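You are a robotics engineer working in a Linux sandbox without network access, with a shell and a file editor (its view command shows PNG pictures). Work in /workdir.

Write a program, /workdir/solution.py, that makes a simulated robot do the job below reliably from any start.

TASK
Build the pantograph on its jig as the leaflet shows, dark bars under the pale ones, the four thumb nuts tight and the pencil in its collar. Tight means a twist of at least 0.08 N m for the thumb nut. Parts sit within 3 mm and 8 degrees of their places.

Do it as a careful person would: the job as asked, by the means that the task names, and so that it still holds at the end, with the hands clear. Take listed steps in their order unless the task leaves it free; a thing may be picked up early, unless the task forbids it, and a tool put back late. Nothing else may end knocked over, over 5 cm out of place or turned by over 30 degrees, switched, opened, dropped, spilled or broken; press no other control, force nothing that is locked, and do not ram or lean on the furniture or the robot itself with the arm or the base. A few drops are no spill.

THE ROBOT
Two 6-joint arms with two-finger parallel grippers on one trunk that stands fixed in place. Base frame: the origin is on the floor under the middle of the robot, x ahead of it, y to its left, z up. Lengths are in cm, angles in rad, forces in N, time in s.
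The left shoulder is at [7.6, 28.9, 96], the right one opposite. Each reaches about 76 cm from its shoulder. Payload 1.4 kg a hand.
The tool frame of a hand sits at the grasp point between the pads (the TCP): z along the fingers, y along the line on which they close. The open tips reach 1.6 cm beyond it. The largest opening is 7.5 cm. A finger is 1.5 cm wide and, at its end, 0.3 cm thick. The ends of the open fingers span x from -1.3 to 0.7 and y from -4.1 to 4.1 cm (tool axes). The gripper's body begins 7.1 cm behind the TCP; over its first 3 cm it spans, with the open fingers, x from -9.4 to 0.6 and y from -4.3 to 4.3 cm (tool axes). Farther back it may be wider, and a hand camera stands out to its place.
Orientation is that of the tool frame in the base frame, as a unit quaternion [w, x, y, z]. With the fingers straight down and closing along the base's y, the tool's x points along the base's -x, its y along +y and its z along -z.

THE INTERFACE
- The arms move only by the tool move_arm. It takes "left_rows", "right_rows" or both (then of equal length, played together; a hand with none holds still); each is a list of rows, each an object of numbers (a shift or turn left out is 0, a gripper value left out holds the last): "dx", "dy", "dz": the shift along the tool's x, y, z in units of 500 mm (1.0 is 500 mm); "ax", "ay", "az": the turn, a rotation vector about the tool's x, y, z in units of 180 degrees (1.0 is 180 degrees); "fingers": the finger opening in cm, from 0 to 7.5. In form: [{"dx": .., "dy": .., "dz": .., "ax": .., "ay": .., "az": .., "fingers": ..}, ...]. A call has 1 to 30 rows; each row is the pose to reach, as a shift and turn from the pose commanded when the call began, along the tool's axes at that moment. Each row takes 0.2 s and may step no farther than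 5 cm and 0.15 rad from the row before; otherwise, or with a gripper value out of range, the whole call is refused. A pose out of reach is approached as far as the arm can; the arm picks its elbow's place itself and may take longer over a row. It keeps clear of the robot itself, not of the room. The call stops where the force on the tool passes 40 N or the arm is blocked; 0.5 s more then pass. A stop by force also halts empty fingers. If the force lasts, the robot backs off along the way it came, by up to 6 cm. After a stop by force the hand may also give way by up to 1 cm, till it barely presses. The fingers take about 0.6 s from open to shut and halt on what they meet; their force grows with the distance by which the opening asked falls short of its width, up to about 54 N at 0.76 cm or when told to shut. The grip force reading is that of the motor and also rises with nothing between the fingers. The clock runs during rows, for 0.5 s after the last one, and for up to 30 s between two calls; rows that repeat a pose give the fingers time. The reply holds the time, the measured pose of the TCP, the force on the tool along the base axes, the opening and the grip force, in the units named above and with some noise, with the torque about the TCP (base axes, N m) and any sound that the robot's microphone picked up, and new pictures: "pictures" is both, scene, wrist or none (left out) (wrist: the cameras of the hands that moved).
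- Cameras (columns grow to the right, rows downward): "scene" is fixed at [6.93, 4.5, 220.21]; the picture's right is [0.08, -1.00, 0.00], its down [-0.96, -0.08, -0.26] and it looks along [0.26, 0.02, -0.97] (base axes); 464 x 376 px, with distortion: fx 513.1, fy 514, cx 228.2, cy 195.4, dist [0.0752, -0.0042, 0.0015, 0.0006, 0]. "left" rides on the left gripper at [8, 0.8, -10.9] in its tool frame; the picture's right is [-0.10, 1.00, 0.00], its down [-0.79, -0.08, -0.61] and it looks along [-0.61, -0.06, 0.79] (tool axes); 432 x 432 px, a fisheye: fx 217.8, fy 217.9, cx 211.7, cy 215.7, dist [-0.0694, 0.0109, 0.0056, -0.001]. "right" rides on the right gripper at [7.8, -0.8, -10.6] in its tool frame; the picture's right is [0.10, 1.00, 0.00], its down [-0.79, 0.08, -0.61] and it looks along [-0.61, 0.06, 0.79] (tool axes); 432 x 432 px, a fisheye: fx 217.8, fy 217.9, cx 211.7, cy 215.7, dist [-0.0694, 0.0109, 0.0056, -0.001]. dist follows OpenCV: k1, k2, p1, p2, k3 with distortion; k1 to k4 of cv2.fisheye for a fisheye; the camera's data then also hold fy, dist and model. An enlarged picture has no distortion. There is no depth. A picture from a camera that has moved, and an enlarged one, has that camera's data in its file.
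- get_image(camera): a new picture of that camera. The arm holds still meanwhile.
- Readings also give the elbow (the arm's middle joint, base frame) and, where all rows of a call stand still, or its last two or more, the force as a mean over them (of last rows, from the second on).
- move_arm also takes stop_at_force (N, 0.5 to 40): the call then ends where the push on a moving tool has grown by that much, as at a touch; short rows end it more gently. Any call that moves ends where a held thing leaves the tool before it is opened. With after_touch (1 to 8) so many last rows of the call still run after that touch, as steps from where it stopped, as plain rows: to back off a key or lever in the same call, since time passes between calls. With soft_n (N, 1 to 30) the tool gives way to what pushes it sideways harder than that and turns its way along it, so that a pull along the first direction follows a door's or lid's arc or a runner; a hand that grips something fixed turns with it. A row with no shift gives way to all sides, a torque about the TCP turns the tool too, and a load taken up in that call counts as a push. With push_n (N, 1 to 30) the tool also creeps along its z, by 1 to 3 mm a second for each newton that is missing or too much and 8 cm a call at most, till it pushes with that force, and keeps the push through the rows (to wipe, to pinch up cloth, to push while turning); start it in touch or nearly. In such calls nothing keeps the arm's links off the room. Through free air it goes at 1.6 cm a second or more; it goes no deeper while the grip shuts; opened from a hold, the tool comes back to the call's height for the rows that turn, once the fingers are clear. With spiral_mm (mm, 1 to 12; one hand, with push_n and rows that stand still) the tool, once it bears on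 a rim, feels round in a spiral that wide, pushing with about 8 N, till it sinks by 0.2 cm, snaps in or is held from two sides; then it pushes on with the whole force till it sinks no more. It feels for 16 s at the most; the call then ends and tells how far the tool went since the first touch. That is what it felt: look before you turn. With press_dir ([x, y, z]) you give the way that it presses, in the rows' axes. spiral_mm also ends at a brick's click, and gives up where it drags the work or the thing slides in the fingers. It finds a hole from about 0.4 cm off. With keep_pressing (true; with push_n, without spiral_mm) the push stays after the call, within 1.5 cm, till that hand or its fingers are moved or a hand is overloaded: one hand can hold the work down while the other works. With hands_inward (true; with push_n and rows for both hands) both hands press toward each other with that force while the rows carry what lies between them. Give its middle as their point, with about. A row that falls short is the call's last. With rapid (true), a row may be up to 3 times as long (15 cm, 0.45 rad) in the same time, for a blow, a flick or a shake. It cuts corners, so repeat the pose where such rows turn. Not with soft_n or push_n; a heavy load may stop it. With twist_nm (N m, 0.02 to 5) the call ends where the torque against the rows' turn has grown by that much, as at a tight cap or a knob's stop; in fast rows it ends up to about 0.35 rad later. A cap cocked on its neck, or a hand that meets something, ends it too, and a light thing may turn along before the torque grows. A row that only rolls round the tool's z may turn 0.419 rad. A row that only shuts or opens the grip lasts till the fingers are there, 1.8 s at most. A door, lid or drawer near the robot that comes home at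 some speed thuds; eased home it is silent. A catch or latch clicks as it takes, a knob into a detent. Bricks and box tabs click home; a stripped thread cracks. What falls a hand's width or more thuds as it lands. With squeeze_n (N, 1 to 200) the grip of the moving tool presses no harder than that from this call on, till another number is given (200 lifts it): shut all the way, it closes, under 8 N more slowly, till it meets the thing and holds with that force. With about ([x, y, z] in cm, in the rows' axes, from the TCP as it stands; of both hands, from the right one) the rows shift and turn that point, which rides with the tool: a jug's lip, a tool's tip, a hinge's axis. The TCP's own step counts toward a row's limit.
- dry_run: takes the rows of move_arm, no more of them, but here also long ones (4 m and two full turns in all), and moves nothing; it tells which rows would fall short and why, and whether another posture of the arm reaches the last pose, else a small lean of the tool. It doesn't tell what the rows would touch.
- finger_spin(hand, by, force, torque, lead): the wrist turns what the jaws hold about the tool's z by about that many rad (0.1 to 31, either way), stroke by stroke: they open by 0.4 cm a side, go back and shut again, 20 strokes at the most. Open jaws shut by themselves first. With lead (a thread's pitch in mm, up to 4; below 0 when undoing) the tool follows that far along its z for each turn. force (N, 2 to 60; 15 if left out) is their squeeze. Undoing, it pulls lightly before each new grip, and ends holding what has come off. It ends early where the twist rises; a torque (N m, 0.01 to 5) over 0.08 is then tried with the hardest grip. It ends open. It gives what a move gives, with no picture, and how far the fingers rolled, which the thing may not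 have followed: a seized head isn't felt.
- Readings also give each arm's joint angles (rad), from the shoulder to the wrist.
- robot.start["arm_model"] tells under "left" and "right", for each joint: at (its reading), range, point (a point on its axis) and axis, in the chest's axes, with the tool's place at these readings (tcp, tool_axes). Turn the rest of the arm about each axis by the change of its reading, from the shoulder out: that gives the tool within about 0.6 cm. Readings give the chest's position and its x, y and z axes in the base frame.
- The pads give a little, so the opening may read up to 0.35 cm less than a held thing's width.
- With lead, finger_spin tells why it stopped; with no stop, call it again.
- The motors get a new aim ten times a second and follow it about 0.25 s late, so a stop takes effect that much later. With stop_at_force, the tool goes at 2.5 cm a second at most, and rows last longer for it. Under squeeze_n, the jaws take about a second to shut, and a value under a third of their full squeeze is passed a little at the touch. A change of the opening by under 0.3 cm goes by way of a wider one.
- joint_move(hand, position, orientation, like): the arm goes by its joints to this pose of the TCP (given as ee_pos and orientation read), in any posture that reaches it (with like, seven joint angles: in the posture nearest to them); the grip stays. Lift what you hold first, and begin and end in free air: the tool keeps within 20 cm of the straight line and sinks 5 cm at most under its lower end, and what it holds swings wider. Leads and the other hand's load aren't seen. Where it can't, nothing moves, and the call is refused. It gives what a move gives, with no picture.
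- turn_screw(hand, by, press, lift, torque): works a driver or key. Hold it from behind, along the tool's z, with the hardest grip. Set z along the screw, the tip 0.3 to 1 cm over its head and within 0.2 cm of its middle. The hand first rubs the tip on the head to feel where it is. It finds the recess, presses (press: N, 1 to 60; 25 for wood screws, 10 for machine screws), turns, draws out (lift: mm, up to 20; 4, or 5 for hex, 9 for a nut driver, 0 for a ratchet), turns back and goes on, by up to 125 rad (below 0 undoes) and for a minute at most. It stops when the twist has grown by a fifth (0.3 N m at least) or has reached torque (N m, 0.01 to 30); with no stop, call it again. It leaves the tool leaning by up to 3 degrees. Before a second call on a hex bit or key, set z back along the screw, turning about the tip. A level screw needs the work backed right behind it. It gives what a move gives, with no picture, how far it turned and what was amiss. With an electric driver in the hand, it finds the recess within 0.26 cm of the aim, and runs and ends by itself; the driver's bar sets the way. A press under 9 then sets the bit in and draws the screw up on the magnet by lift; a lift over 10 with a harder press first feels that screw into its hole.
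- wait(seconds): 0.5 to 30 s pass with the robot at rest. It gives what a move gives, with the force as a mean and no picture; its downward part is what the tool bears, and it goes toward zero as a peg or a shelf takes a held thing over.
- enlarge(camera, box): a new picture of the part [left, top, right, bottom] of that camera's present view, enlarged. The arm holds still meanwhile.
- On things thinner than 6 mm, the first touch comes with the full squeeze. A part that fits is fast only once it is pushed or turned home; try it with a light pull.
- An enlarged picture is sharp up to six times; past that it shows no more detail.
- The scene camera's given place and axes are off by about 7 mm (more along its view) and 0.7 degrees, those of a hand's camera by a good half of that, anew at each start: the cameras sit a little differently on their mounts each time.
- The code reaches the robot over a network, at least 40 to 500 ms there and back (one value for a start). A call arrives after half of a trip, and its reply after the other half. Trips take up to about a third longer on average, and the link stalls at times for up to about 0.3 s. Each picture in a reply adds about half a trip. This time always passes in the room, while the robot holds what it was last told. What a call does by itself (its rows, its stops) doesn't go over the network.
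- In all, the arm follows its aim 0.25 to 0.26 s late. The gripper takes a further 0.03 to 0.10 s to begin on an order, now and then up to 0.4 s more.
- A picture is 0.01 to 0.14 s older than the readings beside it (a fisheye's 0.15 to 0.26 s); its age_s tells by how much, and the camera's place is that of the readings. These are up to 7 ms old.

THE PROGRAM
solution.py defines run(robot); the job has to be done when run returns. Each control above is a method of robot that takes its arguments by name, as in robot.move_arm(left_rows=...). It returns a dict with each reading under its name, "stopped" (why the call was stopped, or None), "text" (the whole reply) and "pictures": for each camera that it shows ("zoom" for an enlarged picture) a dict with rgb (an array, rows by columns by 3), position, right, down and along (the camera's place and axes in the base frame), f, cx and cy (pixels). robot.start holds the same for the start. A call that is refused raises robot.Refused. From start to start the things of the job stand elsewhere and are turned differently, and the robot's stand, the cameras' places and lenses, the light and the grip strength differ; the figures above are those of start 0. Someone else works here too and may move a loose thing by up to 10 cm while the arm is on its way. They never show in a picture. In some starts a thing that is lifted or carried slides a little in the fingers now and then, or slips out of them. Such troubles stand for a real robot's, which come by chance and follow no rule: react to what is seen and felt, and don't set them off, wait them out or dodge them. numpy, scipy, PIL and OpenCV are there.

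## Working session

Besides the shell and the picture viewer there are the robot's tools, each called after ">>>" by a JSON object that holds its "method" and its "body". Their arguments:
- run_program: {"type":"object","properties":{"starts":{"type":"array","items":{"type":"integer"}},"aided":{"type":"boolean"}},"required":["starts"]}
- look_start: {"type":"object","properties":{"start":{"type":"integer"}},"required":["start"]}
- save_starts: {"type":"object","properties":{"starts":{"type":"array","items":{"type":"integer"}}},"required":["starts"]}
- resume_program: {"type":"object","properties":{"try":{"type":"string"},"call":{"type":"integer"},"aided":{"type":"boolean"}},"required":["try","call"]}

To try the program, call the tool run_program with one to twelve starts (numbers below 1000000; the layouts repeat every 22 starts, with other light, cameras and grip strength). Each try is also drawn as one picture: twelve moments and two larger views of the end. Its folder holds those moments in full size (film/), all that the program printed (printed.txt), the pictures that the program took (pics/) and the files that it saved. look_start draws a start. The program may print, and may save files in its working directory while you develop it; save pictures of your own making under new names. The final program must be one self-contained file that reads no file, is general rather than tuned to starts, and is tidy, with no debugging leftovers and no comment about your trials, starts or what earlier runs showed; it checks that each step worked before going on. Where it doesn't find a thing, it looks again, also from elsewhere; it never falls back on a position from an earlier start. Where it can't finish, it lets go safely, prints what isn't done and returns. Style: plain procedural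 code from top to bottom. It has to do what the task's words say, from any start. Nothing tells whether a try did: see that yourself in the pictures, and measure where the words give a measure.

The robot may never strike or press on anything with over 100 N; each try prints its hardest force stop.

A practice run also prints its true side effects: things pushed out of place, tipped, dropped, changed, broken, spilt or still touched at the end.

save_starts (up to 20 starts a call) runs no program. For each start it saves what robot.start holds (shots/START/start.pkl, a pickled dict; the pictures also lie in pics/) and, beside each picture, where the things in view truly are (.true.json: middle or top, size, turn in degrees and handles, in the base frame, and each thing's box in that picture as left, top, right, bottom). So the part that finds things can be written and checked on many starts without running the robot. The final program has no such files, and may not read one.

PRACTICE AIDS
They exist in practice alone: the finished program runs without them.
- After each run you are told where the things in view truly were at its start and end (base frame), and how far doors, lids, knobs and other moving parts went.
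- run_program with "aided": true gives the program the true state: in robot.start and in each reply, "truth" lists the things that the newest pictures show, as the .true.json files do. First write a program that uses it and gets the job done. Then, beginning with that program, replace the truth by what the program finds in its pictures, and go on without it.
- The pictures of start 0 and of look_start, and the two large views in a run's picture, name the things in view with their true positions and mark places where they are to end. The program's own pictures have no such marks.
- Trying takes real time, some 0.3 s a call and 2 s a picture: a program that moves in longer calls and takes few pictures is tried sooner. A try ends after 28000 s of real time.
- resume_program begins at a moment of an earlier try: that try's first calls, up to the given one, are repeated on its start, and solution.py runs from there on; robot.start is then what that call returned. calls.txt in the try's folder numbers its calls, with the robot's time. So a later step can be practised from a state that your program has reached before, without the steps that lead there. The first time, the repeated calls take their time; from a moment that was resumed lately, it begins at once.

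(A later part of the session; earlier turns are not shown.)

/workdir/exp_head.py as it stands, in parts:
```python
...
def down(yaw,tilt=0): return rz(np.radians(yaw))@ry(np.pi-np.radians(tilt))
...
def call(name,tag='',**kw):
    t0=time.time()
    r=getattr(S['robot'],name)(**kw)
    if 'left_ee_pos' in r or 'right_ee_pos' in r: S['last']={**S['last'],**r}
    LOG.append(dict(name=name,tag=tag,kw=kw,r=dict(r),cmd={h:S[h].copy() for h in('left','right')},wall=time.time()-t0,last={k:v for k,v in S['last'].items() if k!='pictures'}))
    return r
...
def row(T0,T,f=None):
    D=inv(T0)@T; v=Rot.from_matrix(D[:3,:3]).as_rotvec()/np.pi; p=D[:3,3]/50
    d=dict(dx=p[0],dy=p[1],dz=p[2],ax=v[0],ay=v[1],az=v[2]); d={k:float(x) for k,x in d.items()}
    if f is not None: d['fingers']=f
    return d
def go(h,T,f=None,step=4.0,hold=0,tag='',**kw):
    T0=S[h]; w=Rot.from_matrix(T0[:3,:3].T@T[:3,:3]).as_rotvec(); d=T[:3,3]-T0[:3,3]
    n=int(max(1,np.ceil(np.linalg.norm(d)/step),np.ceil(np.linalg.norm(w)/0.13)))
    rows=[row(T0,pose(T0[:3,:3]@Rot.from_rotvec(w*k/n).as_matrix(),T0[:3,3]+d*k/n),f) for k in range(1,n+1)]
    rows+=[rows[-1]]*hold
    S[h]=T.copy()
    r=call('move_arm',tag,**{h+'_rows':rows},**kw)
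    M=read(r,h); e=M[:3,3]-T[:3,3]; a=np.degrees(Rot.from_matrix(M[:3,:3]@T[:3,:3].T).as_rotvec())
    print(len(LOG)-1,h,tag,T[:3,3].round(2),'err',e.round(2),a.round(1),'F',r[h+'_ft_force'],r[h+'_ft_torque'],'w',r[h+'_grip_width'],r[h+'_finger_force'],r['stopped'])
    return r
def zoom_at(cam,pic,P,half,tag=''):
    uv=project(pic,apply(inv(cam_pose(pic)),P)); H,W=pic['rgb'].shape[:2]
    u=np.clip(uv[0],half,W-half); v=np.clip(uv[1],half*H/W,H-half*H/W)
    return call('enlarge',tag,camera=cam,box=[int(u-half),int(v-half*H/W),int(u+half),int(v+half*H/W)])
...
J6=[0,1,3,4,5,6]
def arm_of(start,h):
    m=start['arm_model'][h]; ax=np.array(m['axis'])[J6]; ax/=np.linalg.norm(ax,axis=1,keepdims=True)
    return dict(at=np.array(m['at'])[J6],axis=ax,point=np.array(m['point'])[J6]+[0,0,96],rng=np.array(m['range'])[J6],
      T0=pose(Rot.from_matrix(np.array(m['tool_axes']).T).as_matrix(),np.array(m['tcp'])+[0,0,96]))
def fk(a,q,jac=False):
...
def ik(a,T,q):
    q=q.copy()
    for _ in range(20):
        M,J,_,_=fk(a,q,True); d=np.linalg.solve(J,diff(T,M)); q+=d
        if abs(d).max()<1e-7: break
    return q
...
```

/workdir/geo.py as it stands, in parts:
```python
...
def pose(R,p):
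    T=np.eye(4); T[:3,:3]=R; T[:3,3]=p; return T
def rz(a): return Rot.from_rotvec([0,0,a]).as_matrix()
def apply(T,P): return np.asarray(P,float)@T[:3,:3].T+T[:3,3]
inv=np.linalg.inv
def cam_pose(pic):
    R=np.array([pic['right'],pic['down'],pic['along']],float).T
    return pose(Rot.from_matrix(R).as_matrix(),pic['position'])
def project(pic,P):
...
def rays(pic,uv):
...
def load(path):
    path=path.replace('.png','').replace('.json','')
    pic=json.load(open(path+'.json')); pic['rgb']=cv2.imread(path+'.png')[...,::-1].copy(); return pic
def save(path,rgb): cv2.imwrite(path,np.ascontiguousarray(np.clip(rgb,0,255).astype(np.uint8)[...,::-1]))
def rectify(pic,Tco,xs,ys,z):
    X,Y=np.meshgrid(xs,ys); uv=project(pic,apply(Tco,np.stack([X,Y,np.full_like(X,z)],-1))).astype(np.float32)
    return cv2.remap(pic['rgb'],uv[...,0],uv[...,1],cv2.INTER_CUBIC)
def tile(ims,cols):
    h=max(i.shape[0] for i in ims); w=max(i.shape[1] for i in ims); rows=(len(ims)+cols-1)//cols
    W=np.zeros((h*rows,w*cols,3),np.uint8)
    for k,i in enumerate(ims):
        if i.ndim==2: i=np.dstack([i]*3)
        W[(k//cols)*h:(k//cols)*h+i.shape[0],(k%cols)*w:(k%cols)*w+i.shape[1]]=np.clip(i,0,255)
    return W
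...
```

View /workdir/tmp/a.png

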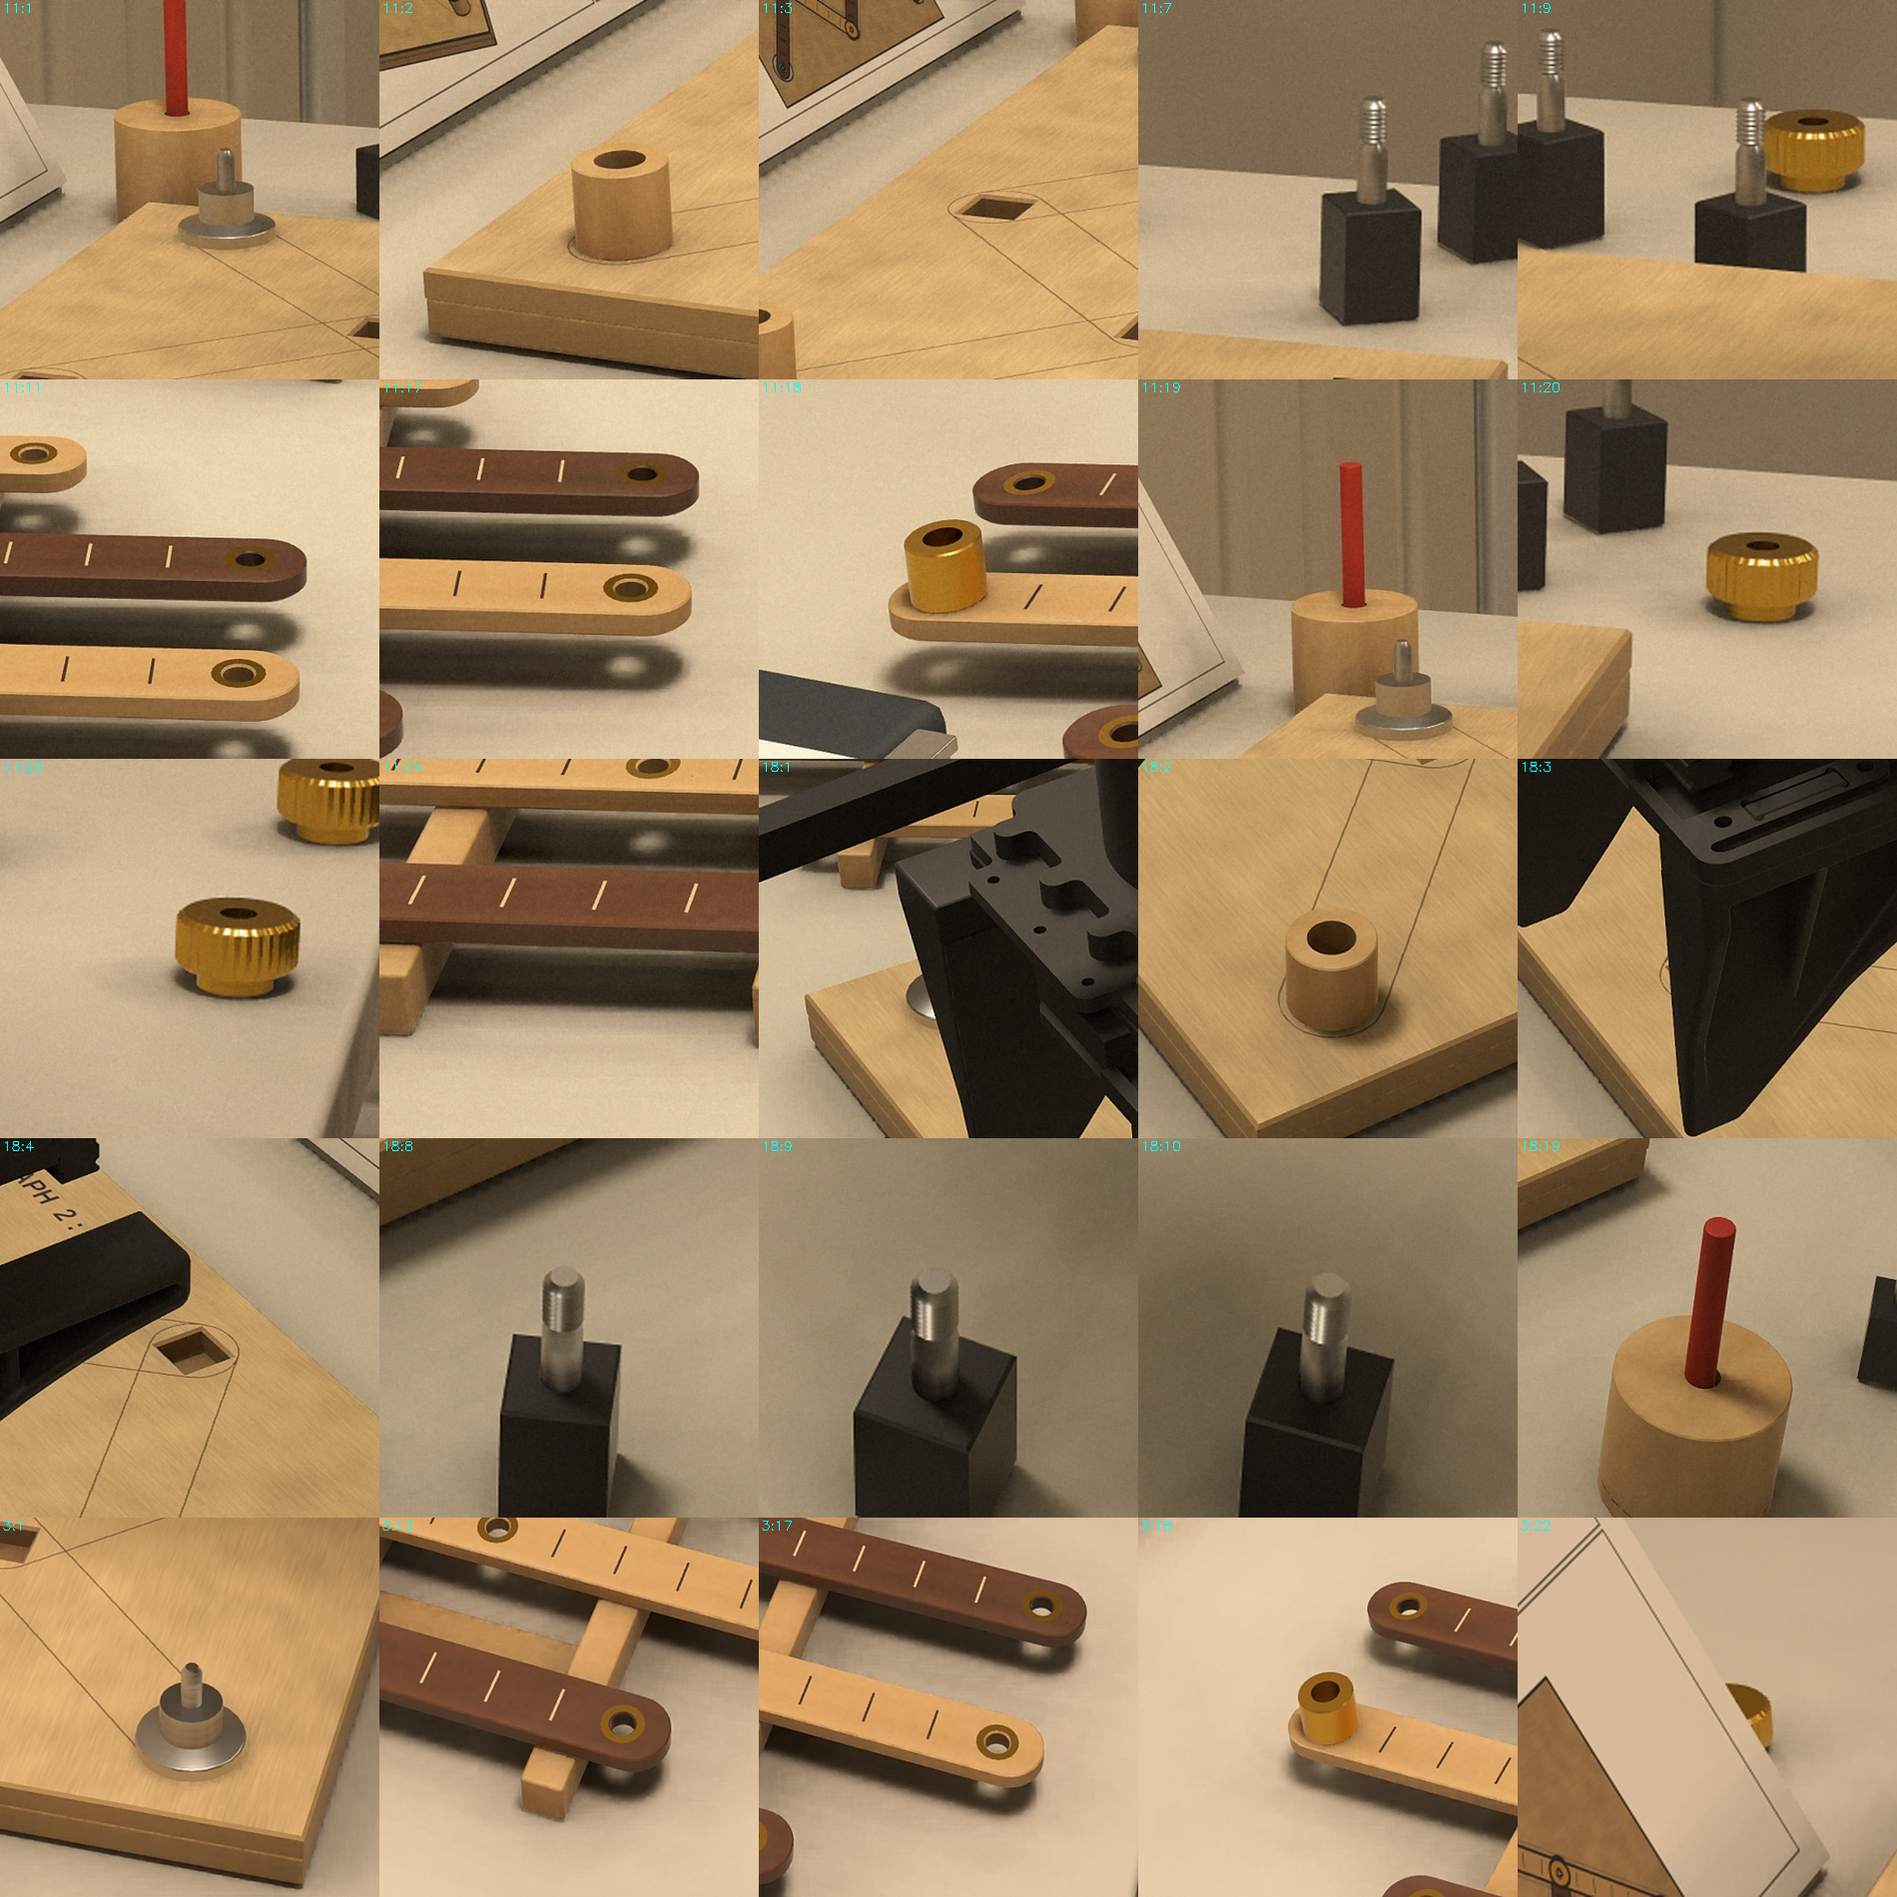

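```bash
cd /workdir && cat > meas.py <<'EOF'
from geo import *
from scipy.optimize import least_squares
from scipy.ndimage import map_coordinates, gaussian_filter
def seg(a,b,n=12):
    a,b=np.array(a,float),np.array(b,float); t=np.linspace(.12,.88,n)[:,None]; return np.hstack([a+(b-a)*t,np.tile((b-a)/np.linalg.norm(b-a),(n,1))])
def circ(c,r,n=24,a0=0,a1=2*np.pi):
    t=np.linspace(a0,a1,n,endpoint=False); return np.stack([c[0]+r*np.cos(t),c[1]+r*np.sin(t),0*t+c[2],-np.sin(t),np.cos(t),0*t],1)
def rect(c,a,b,z,n=12):
    V=[(c[0]-a,c[1]-b,z),(c[0]+a,c[1]-b,z),(c[0]+a,c[1]+b,z),(c[0]-a,c[1]+b,z)]
    return np.vstack([seg(V[i],V[(i+1)%4],n) for i in range(4)])
def exp6(x): return pose(Rot.from_rotvec(x[3:6]).as_matrix(),x[:3])
def search(pic,T,E,ridge,R):
    uv=project(pic,apply(T,E[:,:3])); t=project(pic,apply(T,E[:,:3]+.01*E[:,3:]))-uv; t/=np.linalg.norm(t,axis=1,keepdims=True); n=t[:,::-1]*[1,-1]
    if 'g' not in pic: pic['g']=gaussian_filter(pic['rgb'].astype(float),(.8,.8,0))
    s=np.arange(-R-2,R+2.01,.25); X=uv[:,None]+s[None,:,None]*n[:,None]
    pr=np.stack([map_coordinates(pic['g'][...,c],[X[...,1],X[...,0]],order=1,mode='nearest') for c in range(3)],-1)
    g=np.linalg.norm(pr[:,12:-4]-pr[:,4:-12],axis=-1); l=pr.sum(-1); rd=np.minimum(l[:,16:],l[:,:-16])*.5+.25*(l[:,16:]+l[:,:-16])-l[:,8:-8]
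    g=np.where(ridge[:,None],rd,g); k=g.argmax(1); H,W=pic['rgb'].shape[:2]
    ok=(g.max(1)>10)&(k>0)&(k<g.shape[1]-1)&(uv[:,0]>3)&(uv[:,0]<W-3)&(uv[:,1]>3)&(uv[:,1]<H-3)
    return ok,uv+s[8:-8][k][:,None]*n,n
def draw(pic,T,E,sc=2,col=(0,255,255)):
    im=cv2.resize(pic['rgb'],None,fx=sc,fy=sc,interpolation=cv2.INTER_CUBIC)
    for p in project(pic,apply(T,E[:,:3])):
        if abs(p).max()<2000: cv2.circle(im,tuple((((p+.5)*sc-.5)*16).astype(int).tolist()),12,col,-1,cv2.LINE_AA,4)
    return im
if __name__=='__main__':
    G=dict(hx=18.5,hy=11.5,sx=7.8,sy=8.05,y0=0.2,x0=0,sock=.86,lw=1.2)
    def jig(g):
        A=np.array([[-2,-1],[-1,0],[0,1],[1,0],[2,-1],[0,-1]])*[g['sx'],g['sy']]+[g['x0'],g['y0']]
        E=[rect((0,0),g['hx'],g['hy'],0,120)]+[rect(A[i],g['sock'],g['sock'],0) for i in (1,2,3,5)]; n=sum(map(len,E))
        for i,j in((0,1),(1,2),(2,3),(3,4),(1,5),(5,3)):
            d=A[j]-A[i]; d=d[::-1]*[1,-1]/np.linalg.norm(d)
            for s in(-1,1): E.append(seg([*(A[i]+s*g['lw']*d),0],[*(A[j]+s*g['lw']*d),0],25))
        E=np.vstack(E); return E,np.arange(len(E))>=n
    for run in ('005_start10','005_start32','006_start10'):
        L=pickle.load(open(f'runs/{run}/log.pkl','rb')); j=[t for t in L[0]['r']['truth'] if 'jig' in t['name']][0]
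        sc=L[0]['r']['pictures']['scene']; T=inv(cam_pose(sc))@pose(rz(np.radians(j['yaw'])),[*j['centre'][:2],76.2])
        pics=[l['r']['pictures']['zoom'] for l in L if l['tag']=='jig']
        E,rd=jig(G); best=max((np.sum((lambda o,q,n:o&(np.abs(((q-project(sc,apply(T@exp6([x,y,0,0,0,0]),E[~rd,:3])))*n).sum(1))<1))(*search(sc,T@exp6([x,y,0,0,0,0]),E[~rd],rd[~rd],2))),x,y) for x in np.arange(-3,3,.3) for y in np.arange(-3,3,.3))
        T=T@exp6([best[1],best[2],0,0,0,0]); g=dict(G)
        for R,ps,free in [(3,[sc],[]),(2,[sc],[]),(8,pics,['y0','lw'])]+[(r,pics,list(G)[1:]) for r in (5,3,2,2)]:
            E,rd=jig(g); M=[search(p,T,E,rd,R) for p in ps]
            def res(x):
                E,_=jig({**g,**dict(zip(free,x[6:]))}); return np.concatenate([((project(p,apply(T@exp6(x),E[:,:3]))-q)*n).sum(1)[o] for p,(o,q,n) in zip(ps,M)])
            s=least_squares(res,np.r_[np.zeros(6),[g[k] for k in free]],loss='cauchy',f_scale=R/6); T=T@exp6(s.x); g.update(zip(free,s.x[6:]))
        print(run,{k:round(float(v),3) for k,v in g.items()},np.median(abs(s.fun)),(cam_pose(sc)@T)[:3,3],np.hypot(g['sx'],g['sy']))
    save('tmp/a.png',tile([draw(p,T,jig(g)[0],1.4) for p in pics],3))
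EOF
python3 meas.py
```

```text
005_start10 {'hx': 18.5, 'hy': 11.461, 'sx': 7.796, 'sy': 8.048, 'y0': 0.512, 'x0': -0.013, 'sock': 0.935, 'lw': 1.408} 0.022211341287929433 [45.494 -1.891 75.22 ] 11.204542393755005
005_start32 {'hx': 18.5, 'hy': 11.455, 'sx': 7.793, 'sy': 8.045, 'y0': 0.516, 'x0': -0.009, 'sock': 0.938, 'lw': 1.407} 0.21930223682609884 [46.468 -2.366 74.596] 11.200848130388085
006_start10 {'hx': 18.5, 'hy': 11.448, 'sx': 7.797, 'sy': 8.039, 'y0': 0.508, 'x0': -0.006, 'sock': 0.941, 'lw': 1.406} 0.017621277483780055 [45.471 -1.91  75.308] 11.19897166412572
```

View /workdir/tmp/a.png

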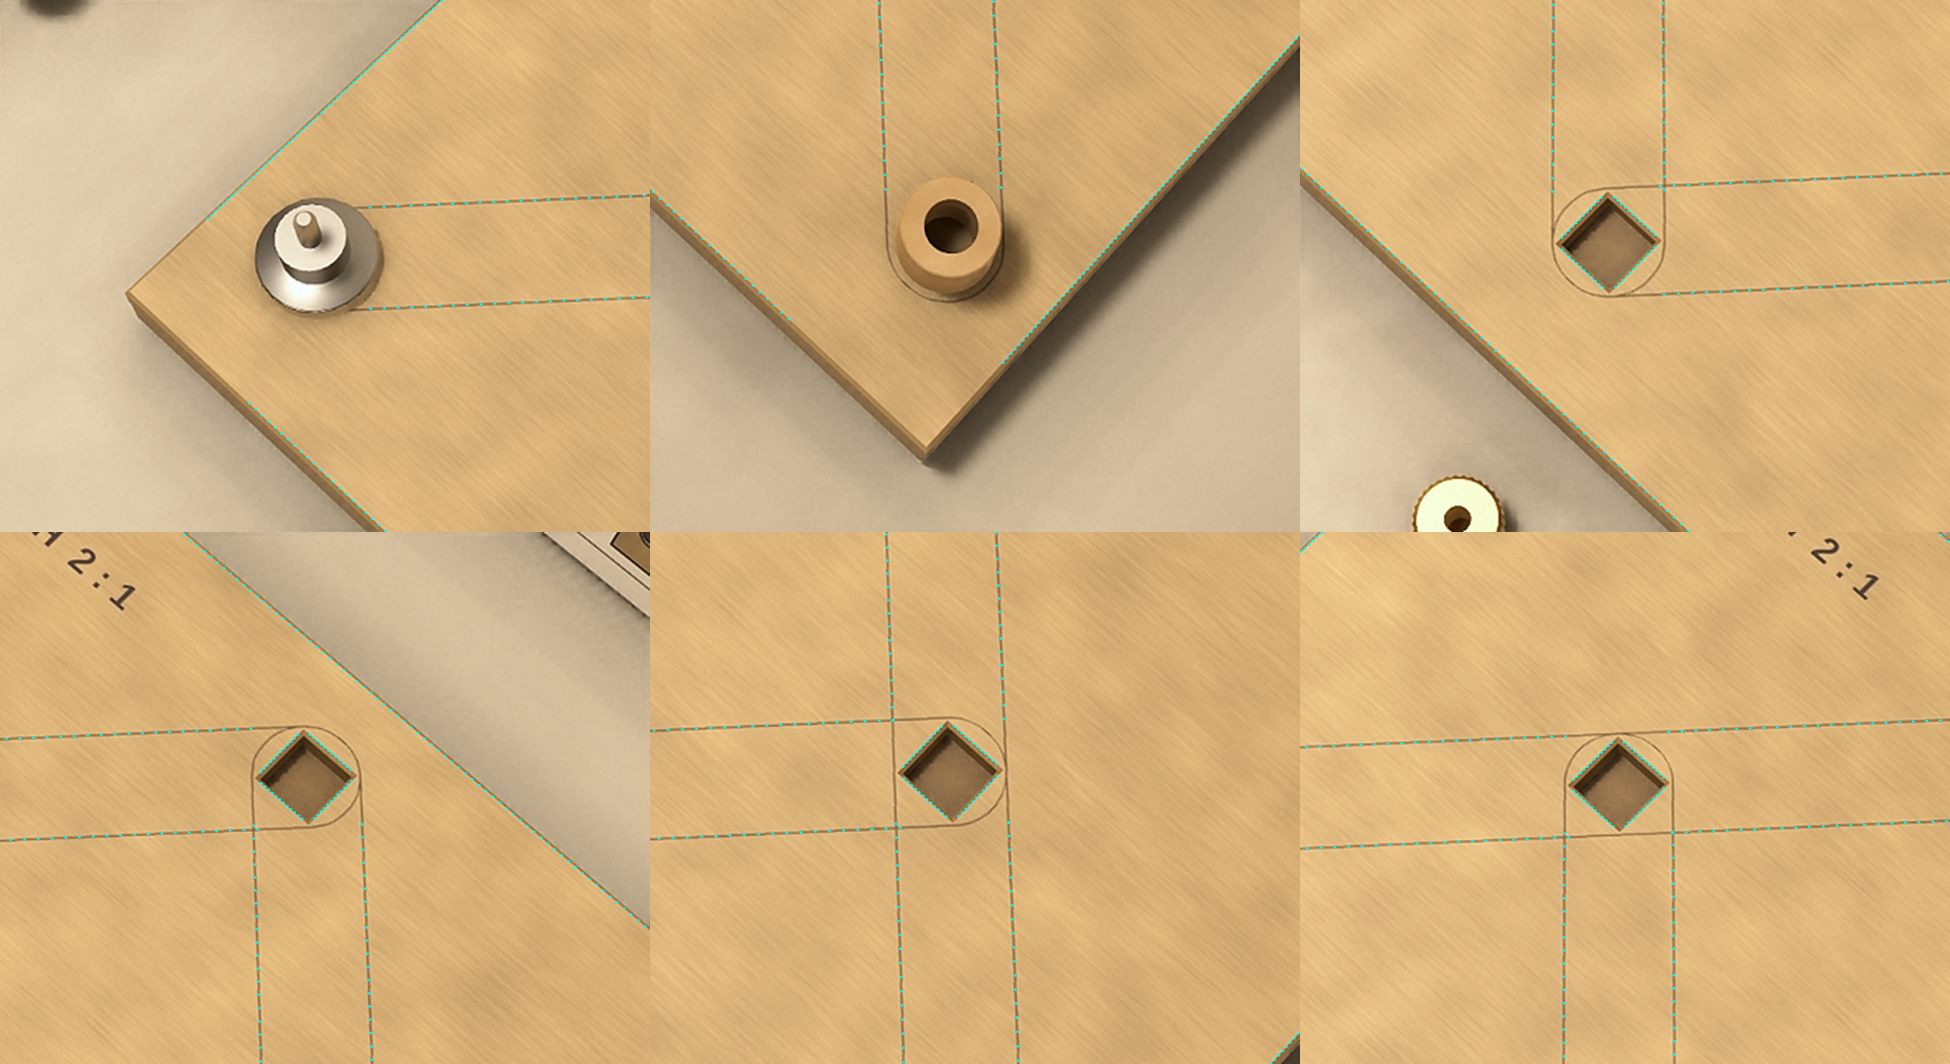

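```bash
cd /workdir && cat > t1.py <<'EOF'
from meas import *
def grid(pic,C,vertical,half,yaw=0):
    Tc=cam_pose(pic); d=np.array(C)-Tc[:3,3]; d[2]=0; d/=np.linalg.norm(d)
    R=np.array([np.cross(d,[0,0,1]),[0,0,1],-d]).T if vertical else rz(yaw)
    n=640; xs=(np.arange(n)-n/2)*2*half/n
    im=rectify(pic,inv(Tc)@pose(R,C),xs,-xs,0); im=np.clip(255*(im/255.)**.7,0,255).astype(np.uint8)
    for x in np.arange(-6,6.01,.5):
        for y in np.arange(-6,6.01,.5):
            cv2.circle(im,(int(n/2+x*n/2/half),int(n/2+y*n/2/half)),1,(0,255,255) if x%1==0 and y%1==0 else (0,0,255),-1)
    cv2.putText(im,f'{n/2/half:.0f}px/cm',(2,14),0,.5,(0,0,255))
    return im
L=pickle.load(open('runs/006_start11/log.pkl','rb')); tr=L[0]['r']['truth']
J=pose(rz(np.radians(88)),[52,.3,74]); Z=lambda k:L[k]['r']['pictures']['zoom']
def at(k,uv,C):
    Tc=cam_pose(Z(k)); return Tc[:3,3]+Tc[:3,:3]@rays(Z(k),[uv[0]+42,uv[1]])*np.linalg.norm(np.array(C)-Tc[:3,3])
ims=[grid(Z(1),at(1,(226,195),apply(J,[-15.6,-7.5,3.5])),1,2),grid(Z(2),at(2,(200,245),apply(J,[15.6,-7.5,2.5])),1,4),grid(Z(7),at(7,(233,210),tr[1]['centre']),1,2.667),
 grid(Z(23),at(23,(238,187),[32.1,-19.3,74.7]),1,1.6),grid(Z(18),at(18,(187,195),[60,42.7,76.4]),1,1.6)]
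L=pickle.load(open('runs/006_start10/log.pkl','rb')); tr=L[0]['r']['truth']
for k,t,s in((11,tr[5],-1),(17,tr[8],-1),(18,tr[8],1)):
    ims.append(grid(Z(k),np.array([*t['centre'][:2],76])+rz(np.radians(8))[:,0]*s*10.5+[0,1.4,-.6],0,2,np.radians(8)))
ims.append(grid(Z(20),[31.6-.2,-25.1+.8,74.8],0,1.6))
save('tmp/a.png',tile(ims,3))
EOF
python3 t1.py
```

```text
(no output)
```

View /workdir/tmp/a.png

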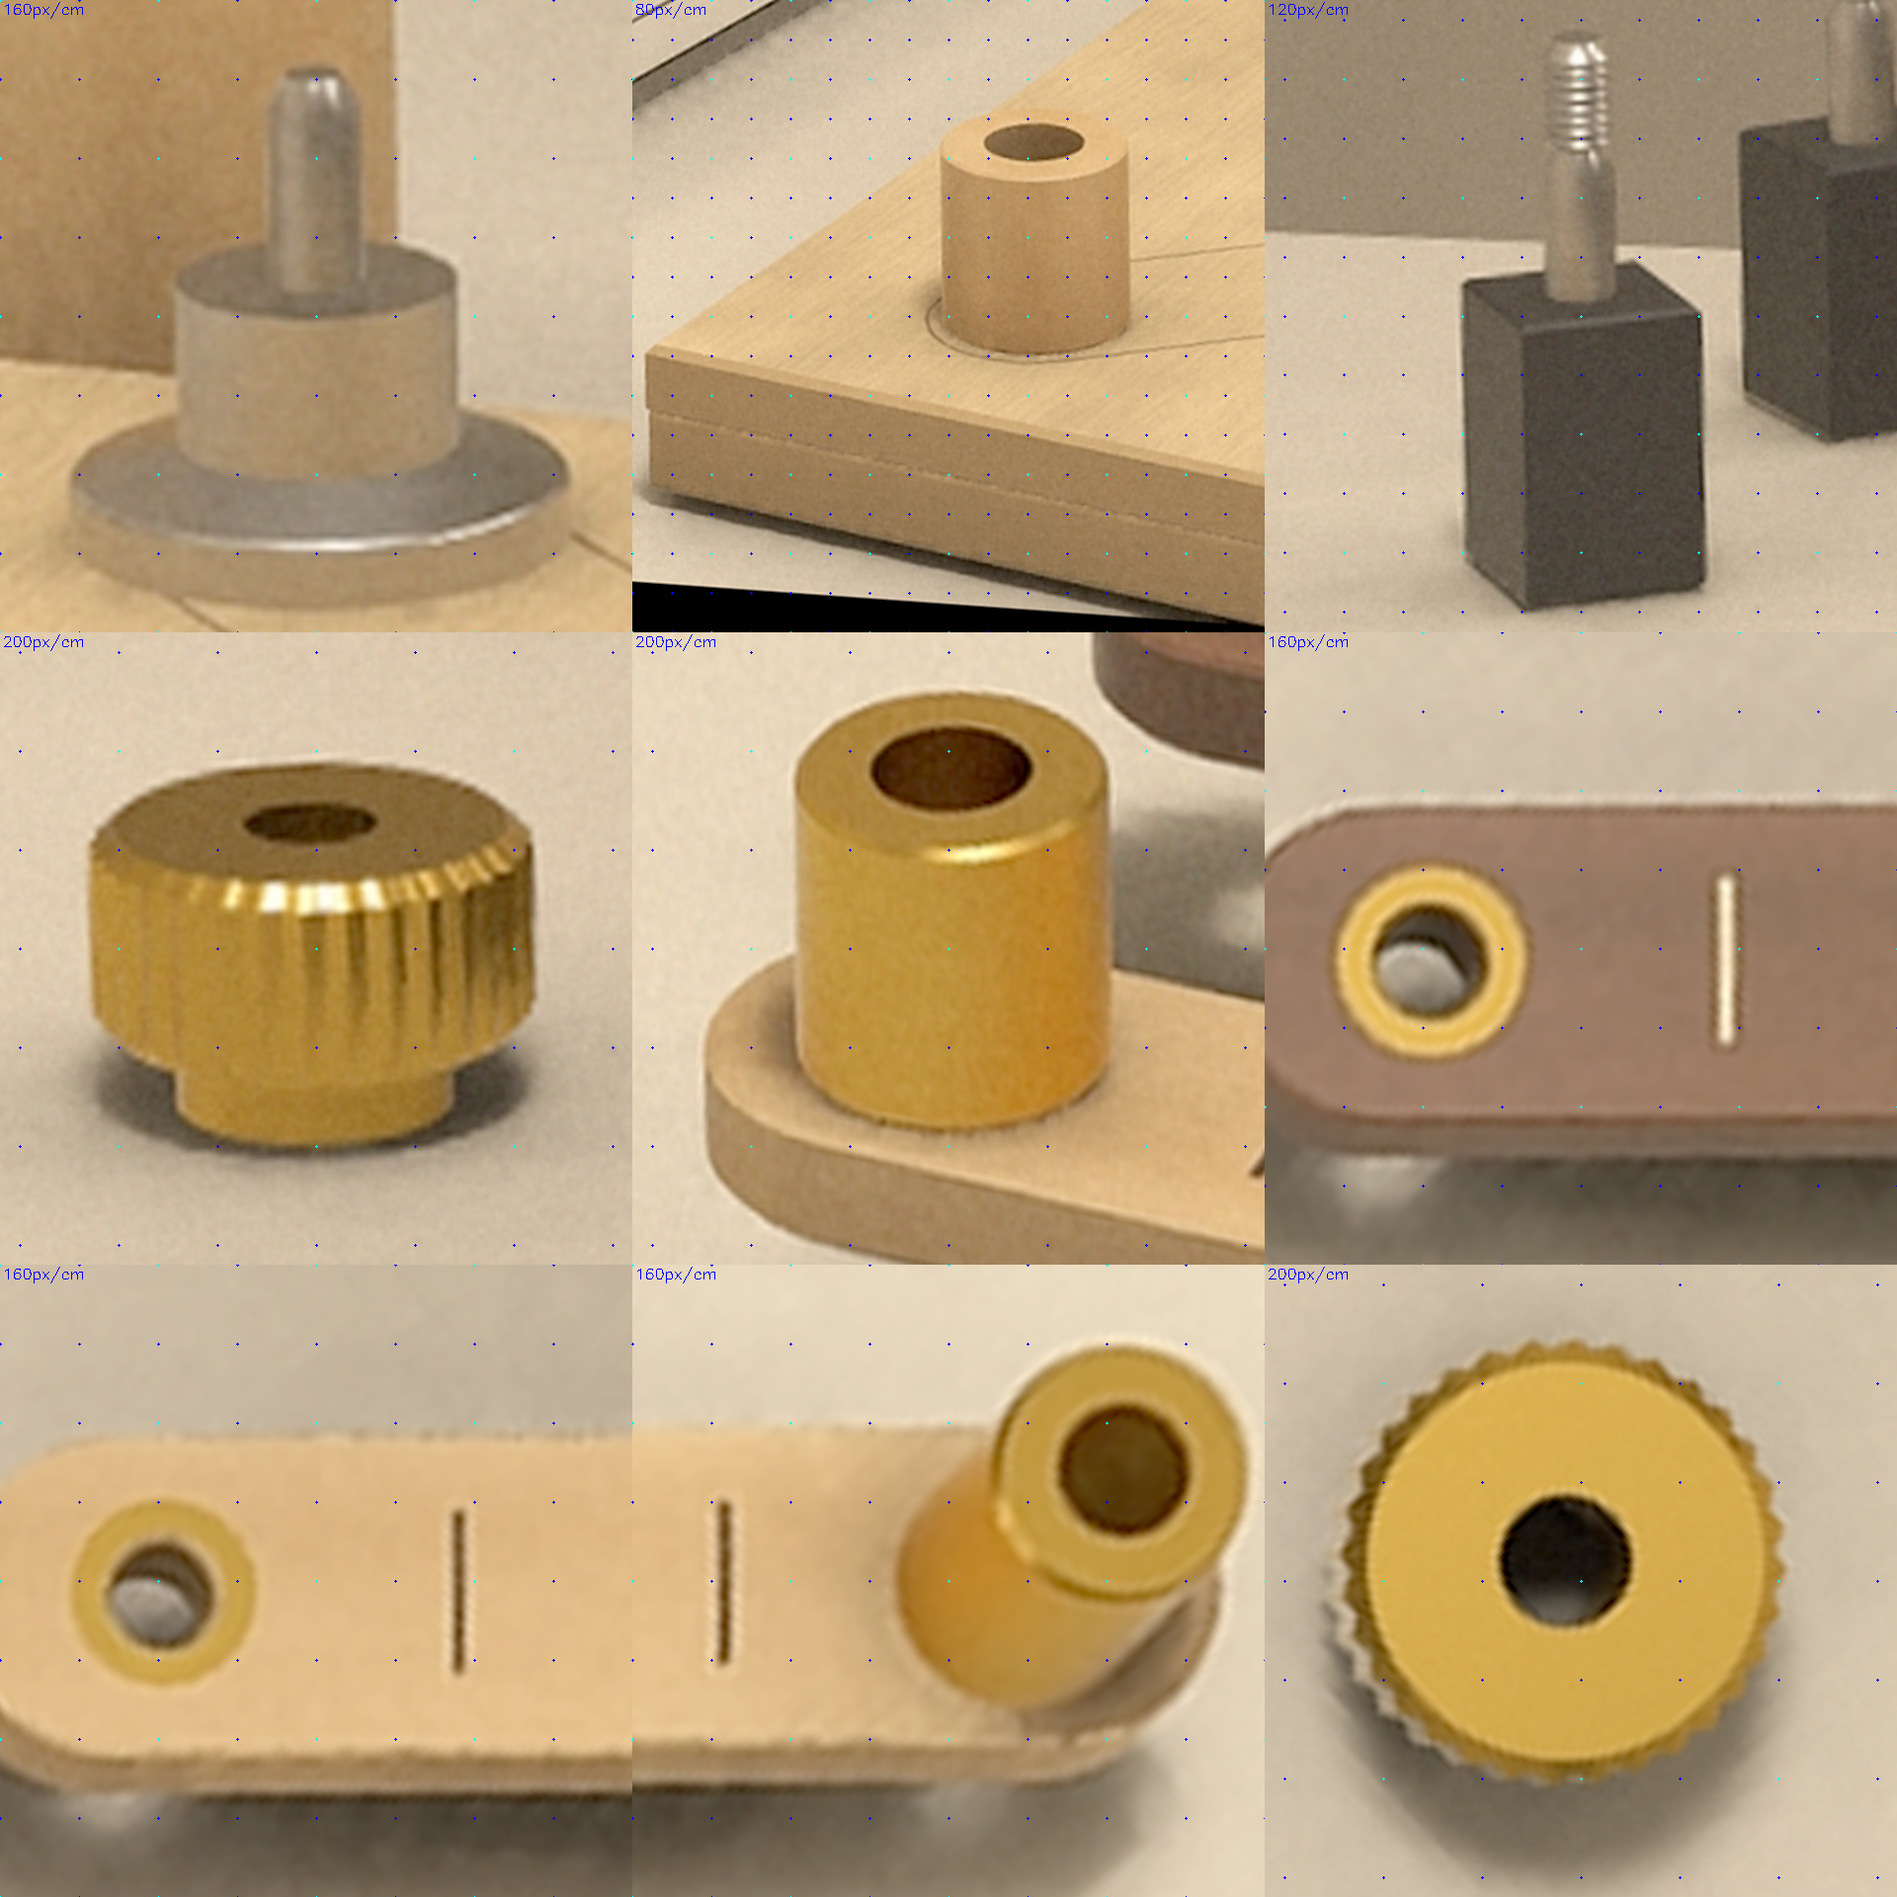

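```bash
cd /workdir
sed -i 's/^    print(len(LOG)-1/    say(len(LOG)-1/' exp_head.py; cat >> exp_head.py <<'EOF'
def say(*a): print(*a,file=open('say.txt','a'))
EOF
cat exp_head.py > solution.py; cat >> solution.py <<'EOF'
def play(h,Ts,tag='',**kw):
    rows=[row(S[h],T) for T in Ts]; S[h]=Ts[-1].copy()
    return call('move_arm',tag,**{h+'_rows':rows},**kw)
def body(robot):
    tr=robot.start['truth']; sc=robot.start['pictures']['scene']
    j=[t for t in tr if 'jig' in t['name']][0]; J=pose(rz(np.radians(j['yaw'])),[*j['centre'][:2],74])
    zoom_at('scene',sc,apply(S['left'],[-1,0,-1]),30,'finger'); zoom_at('scene',sc,apply(S['left'],[0,0,-8]),110,'finger')
    h='right'; a=arm_of(robot.start,h)
    go('left',pose(down(0),[30,40,96]))
    go(h,pose(down(20,10),[46,-12,92]))
    go(h,pose(down(20,10),[46,-12,82]))
    for f in (7.5,4,2,0):
        go(h,S[h],f=f,hold=2,pictures='wrist',tag='open')
        call('enlarge','open',camera=h,box=[136,160,286,310] if f>3 else [176,170,246,240])
    go(h,S[h],f=4)
    q=np.array(S['last'][h+'_joint angles'])[J6]
    for mode in (0,1):
      for dx in (0,0,0,0,.05,.1,.15,.2,.25,.3):
        T=pose(down(20,10),[46+dx,-12+dx,80]); up=lambda z: pose(T[:3,:3],T[:3,3]+[0,0,z])
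        q1=ik(a,T,q); q0=ik(a,up(2),q); sg=np.where(abs(q1-q0)>1e-3,np.sign(q1-q0),1)
        lag=np.radians([.2,1.3,.9,.8,.65,.75])*sg
        back=np.radians([1,1,1,1,1,1])*sg
        if mode==0: Q=[q0-back-lag]*2+[q0+lag,(q0+q1)/2+lag,q1+lag,q1+lag]
        else: Q=[q0-back-lag]*2+[q1+lag+(q0-back-q1)*s for s in (1,.75,.5,.25,0,0)]
        play(h,[fk(a,x) for x in Q],tag=f'rep{mode}',pictures='wrist')
    for jn in (0,1,3):
        q1=ik(a,S[h],q)
        for k in range(14): q1[jn]+=np.radians(.05)*sg[jn]; play(h,[fk(a,q1)],tag=f'fine{jn}')
EOF
```

```text
(no output)
```

>>> {"method": "run_program", "body": {"starts": [11,9], "aided": true}}

```text
start 11: the program crashed; ended at 19 s after 16 calls; force stops 0; side effects: none; picture: runs/007_start11/film.png
truly, at the start (base frame, cm): pantograph jig middle [52.0, 0.3, 76.5], turned 88.0 degrees; pivot post middle [44.4, -26.7, 76.3], turned -60.0 degrees; pivot post middle [42.8, -31.8, 76.3], turned 128.0 degrees; pivot post middle [51.1, -21.3, 76.3], turned -33.0 degrees; pivot post middle [56.6, -25.6, 76.3], turned 54.0 degrees; long dark bar middle [50.3, 35.2, 75.7], turned 14.0 degrees; short dark bar middle [47.9, 44.9, 75.7], turned 14.0 degrees; short pale bar middle [51.5, 30.3, 75.7], turned 14.0 degrees; long pale bar middle [49.1, 40.0, 76.4], turned 14.0 degrees; red pencil stub middle [63.3, -22.5, 78.7], turned 94.0 degrees; thumb nut middle [38.8, -26.1, 74.7], turned -119.0 degrees; thumb nut middle [52.3, -31.1, 74.7], turned -96.0 degrees; thumb nut middle [31.3, -29.7, 74.7], turned 99.0 degrees; thumb nut middle [32.1, -19.3, 74.7], turned -109.0 degrees; bar rest middle [49.7, 37.6, 74.7], turned -76.0 degrees
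truly, at the end (base frame, cm): pantograph jig middle [52.0, 0.3, 76.5], turned 88.0 degrees; pivot post middle [44.4, -26.7, 76.3], turned -60.0 degrees; pivot post middle [42.8, -31.8, 76.3], turned 128.0 degrees; pivot post middle [51.1, -21.3, 76.3], turned -33.0 degrees; pivot post middle [56.6, -25.6, 76.3], turned 54.0 degrees; long dark bar middle [50.3, 35.2, 75.7], turned 14.0 degrees; short dark bar middle [47.9, 44.9, 75.7], turned 14.0 degrees; short pale bar middle [51.5, 30.3, 75.7], turned 14.0 degrees; long pale bar middle [49.1, 40.0, 76.4], turned 14.0 degrees; red pencil stub middle [63.3, -22.5, 78.7], turned 94.0 degrees; thumb nut middle [38.8, -26.1, 74.7], turned -119.0 degrees; thumb nut middle [52.3, -31.1, 74.7], turned -96.0 degrees; thumb nut middle [31.3, -29.7, 74.7], turned 99.0 degrees; thumb nut middle [32.1, -19.3, 74.7], turned -109.0 degrees; pencil block middle [63.3, -22.5, 76.0], turned 94.0 degrees; bar rest middle [49.7, 37.6, 74.7], turned -76.0 degrees
Traceback (most recent call last):
  File "solution.py", line 61, in run
    try: body(robot)
         ~~~~^^^^^^^
  File "solution.py", line 111, in body
    play(h,[fk(a,x) for x in Q],tag=f'rep{mode}',pictures='wrist')
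    ~~~~^^^^^^^^^^^^^^^^^^^^^^^^^^^^^^^^^^^^^^^^^^^^^^^^^^^^^^^^^^
  File "solution.py", line 89, in play
    return call('move_arm',tag,**{h+'_rows':rows},**kw)
  File "solution.py", line 32, in call
    r=getattr(S['robot'],name)(**kw)
Refused: row 1 steps farther than a row can; nothing moved

start 9: the program crashed; ended at 18 s after 16 calls; force stops 0; side effects: none; picture: runs/007_start9/film.png
truly, at the start (base frame, cm): pantograph jig middle [45.7, -3.0, 76.5], turned -90.0 degrees; pivot post middle [28.2, -28.2, 76.3], turned -139.0 degrees; pivot post middle [45.7, -32.5, 76.3], turned 20.0 degrees; pivot post middle [40.4, -29.1, 76.3], turned 139.0 degrees; pivot post middle [47.1, -28.5, 76.3], turned -90.0 degrees; long dark bar middle [44.4, 25.1, 75.7], turned -7.0 degrees; short dark bar middle [45.6, 35.1, 75.7], turned -7.0 degrees; short pale bar middle [43.8, 20.2, 75.7], turned -7.0 degrees; long pale bar middle [50.4, 42.2, 75.0], turned -168.0 degrees; red pencil stub middle [62.9, -29.0, 78.7], turned 81.0 degrees; thumb nut middle [30.6, -36.2, 74.7], turned -47.0 degrees; thumb nut middle [36.0, -32.4, 74.7], turned -171.0 degrees; thumb nut middle [50.5, -37.2, 74.7], turned -177.0 degrees; thumb nut middle [53.5, -25.0, 74.7], turned -11.0 degrees; bar rest middle [44.7, 27.6, 74.7], turned -97.0 degrees
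truly, at the end (base frame, cm): pantograph jig middle [45.7, -3.0, 76.5], turned -90.0 degrees; pivot post middle [28.2, -28.2, 76.3], turned -139.0 degrees; pivot post middle [45.7, -32.5, 76.3], turned 20.0 degrees; pivot post middle [40.4, -29.1, 76.3], turned 139.0 degrees; pivot post middle [47.1, -28.5, 76.3], turned -90.0 degrees; long dark bar middle [44.4, 25.1, 75.7], turned -7.0 degrees; short dark bar middle [45.6, 35.1, 75.7], turned -7.0 degrees; short pale bar middle [43.8, 20.2, 75.7], turned -7.0 degrees; long pale bar middle [50.4, 42.2, 75.0], turned -168.0 degrees; red pencil stub middle [62.9, -29.0, 78.7], turned 81.0 degrees; thumb nut middle [30.6, -36.2, 74.7], turned -47.0 degrees; thumb nut middle [36.0, -32.4, 74.7], turned -171.0 degrees; thumb nut middle [50.5, -37.2, 74.7], turned -177.0 degrees; thumb nut middle [53.5, -25.0, 74.7], turned -11.0 degrees; pencil block middle [63.0, -29.0, 76.0], turned 81.0 degrees; address label middle [49.2, 54.5, 81.5], turned -90.0 degrees
Traceback (most recent call last):
  File "solution.py", line 61, in run
    try: body(robot)
         ~~~~^^^^^^^
  File "solution.py", line 111, in body
    play(h,[fk(a,x) for x in Q],tag=f'rep{mode}',pictures='wrist')
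    ~~~~^^^^^^^^^^^^^^^^^^^^^^^^^^^^^^^^^^^^^^^^^^^^^^^^^^^^^^^^^^
  File "solution.py", line 89, in play
    return call('move_arm',tag,**{h+'_rows':rows},**kw)
  File "solution.py", line 32, in call
    r=getattr(S['robot'],name)(**kw)
Refused: row 1 steps farther than a row can; nothing moved
```

```bash
cd /workdir; python3 -c "
from geo import *
import glob
for run in sorted(glob.glob('runs/007*'))[::-1]:
  L=pickle.load(open(f'{run}/log.pkl','rb')); h='right'
  print([(l['name'][0],round(l['wall'],1)) for l in L[:20]])
  for l in L:
    if l['tag'][:3] in('rep',) or (l['tag'][:3]=='fin' and run[-1]=='9'): print(l['tag'],l['r'][h+'_ee_pos'],(np.array(l['r'][h+'_joint angles'])[J6]*1000).round().astype(int))
ims=[cv2.resize(p['rgb'],None,fx=1.4,fy=1.4) for l in L if l['tag'] in('finger','open') for k,p in l['r']['pictures'].items() if k=='zoom']
save('tmp/a.png',255*(tile(ims,3)/255)**.6)
"
```

```text
[('s', 0), ('e', 1.3), ('e', 1.3), ('m', 3.2), ('m', 4.5), ('m', 2.6), ('m', 2.9), ('e', 1.4), ('m', 3.3), ('e', 1.2), ('m', 3.1), ('e', 1.6), ('m', 3.0), ('e', 1.2), ('m', 1.5), ('m', 3.9)]Traceback (most recent call last):
  File "<string>", line 8, in <module>
    if l['tag'][:3] in('rep',) or (l['tag'][:3]=='fin' and run[-1]=='9'): print(l['tag'],l['r'][h+'_ee_pos'],(np.array(l['r'][h+'_joint angles'])[J6]*1000).round().astype(int))
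                                                                                         ~~~~~~^^^^^^^^^^^^^
KeyError: 'right_ee_pos'
```

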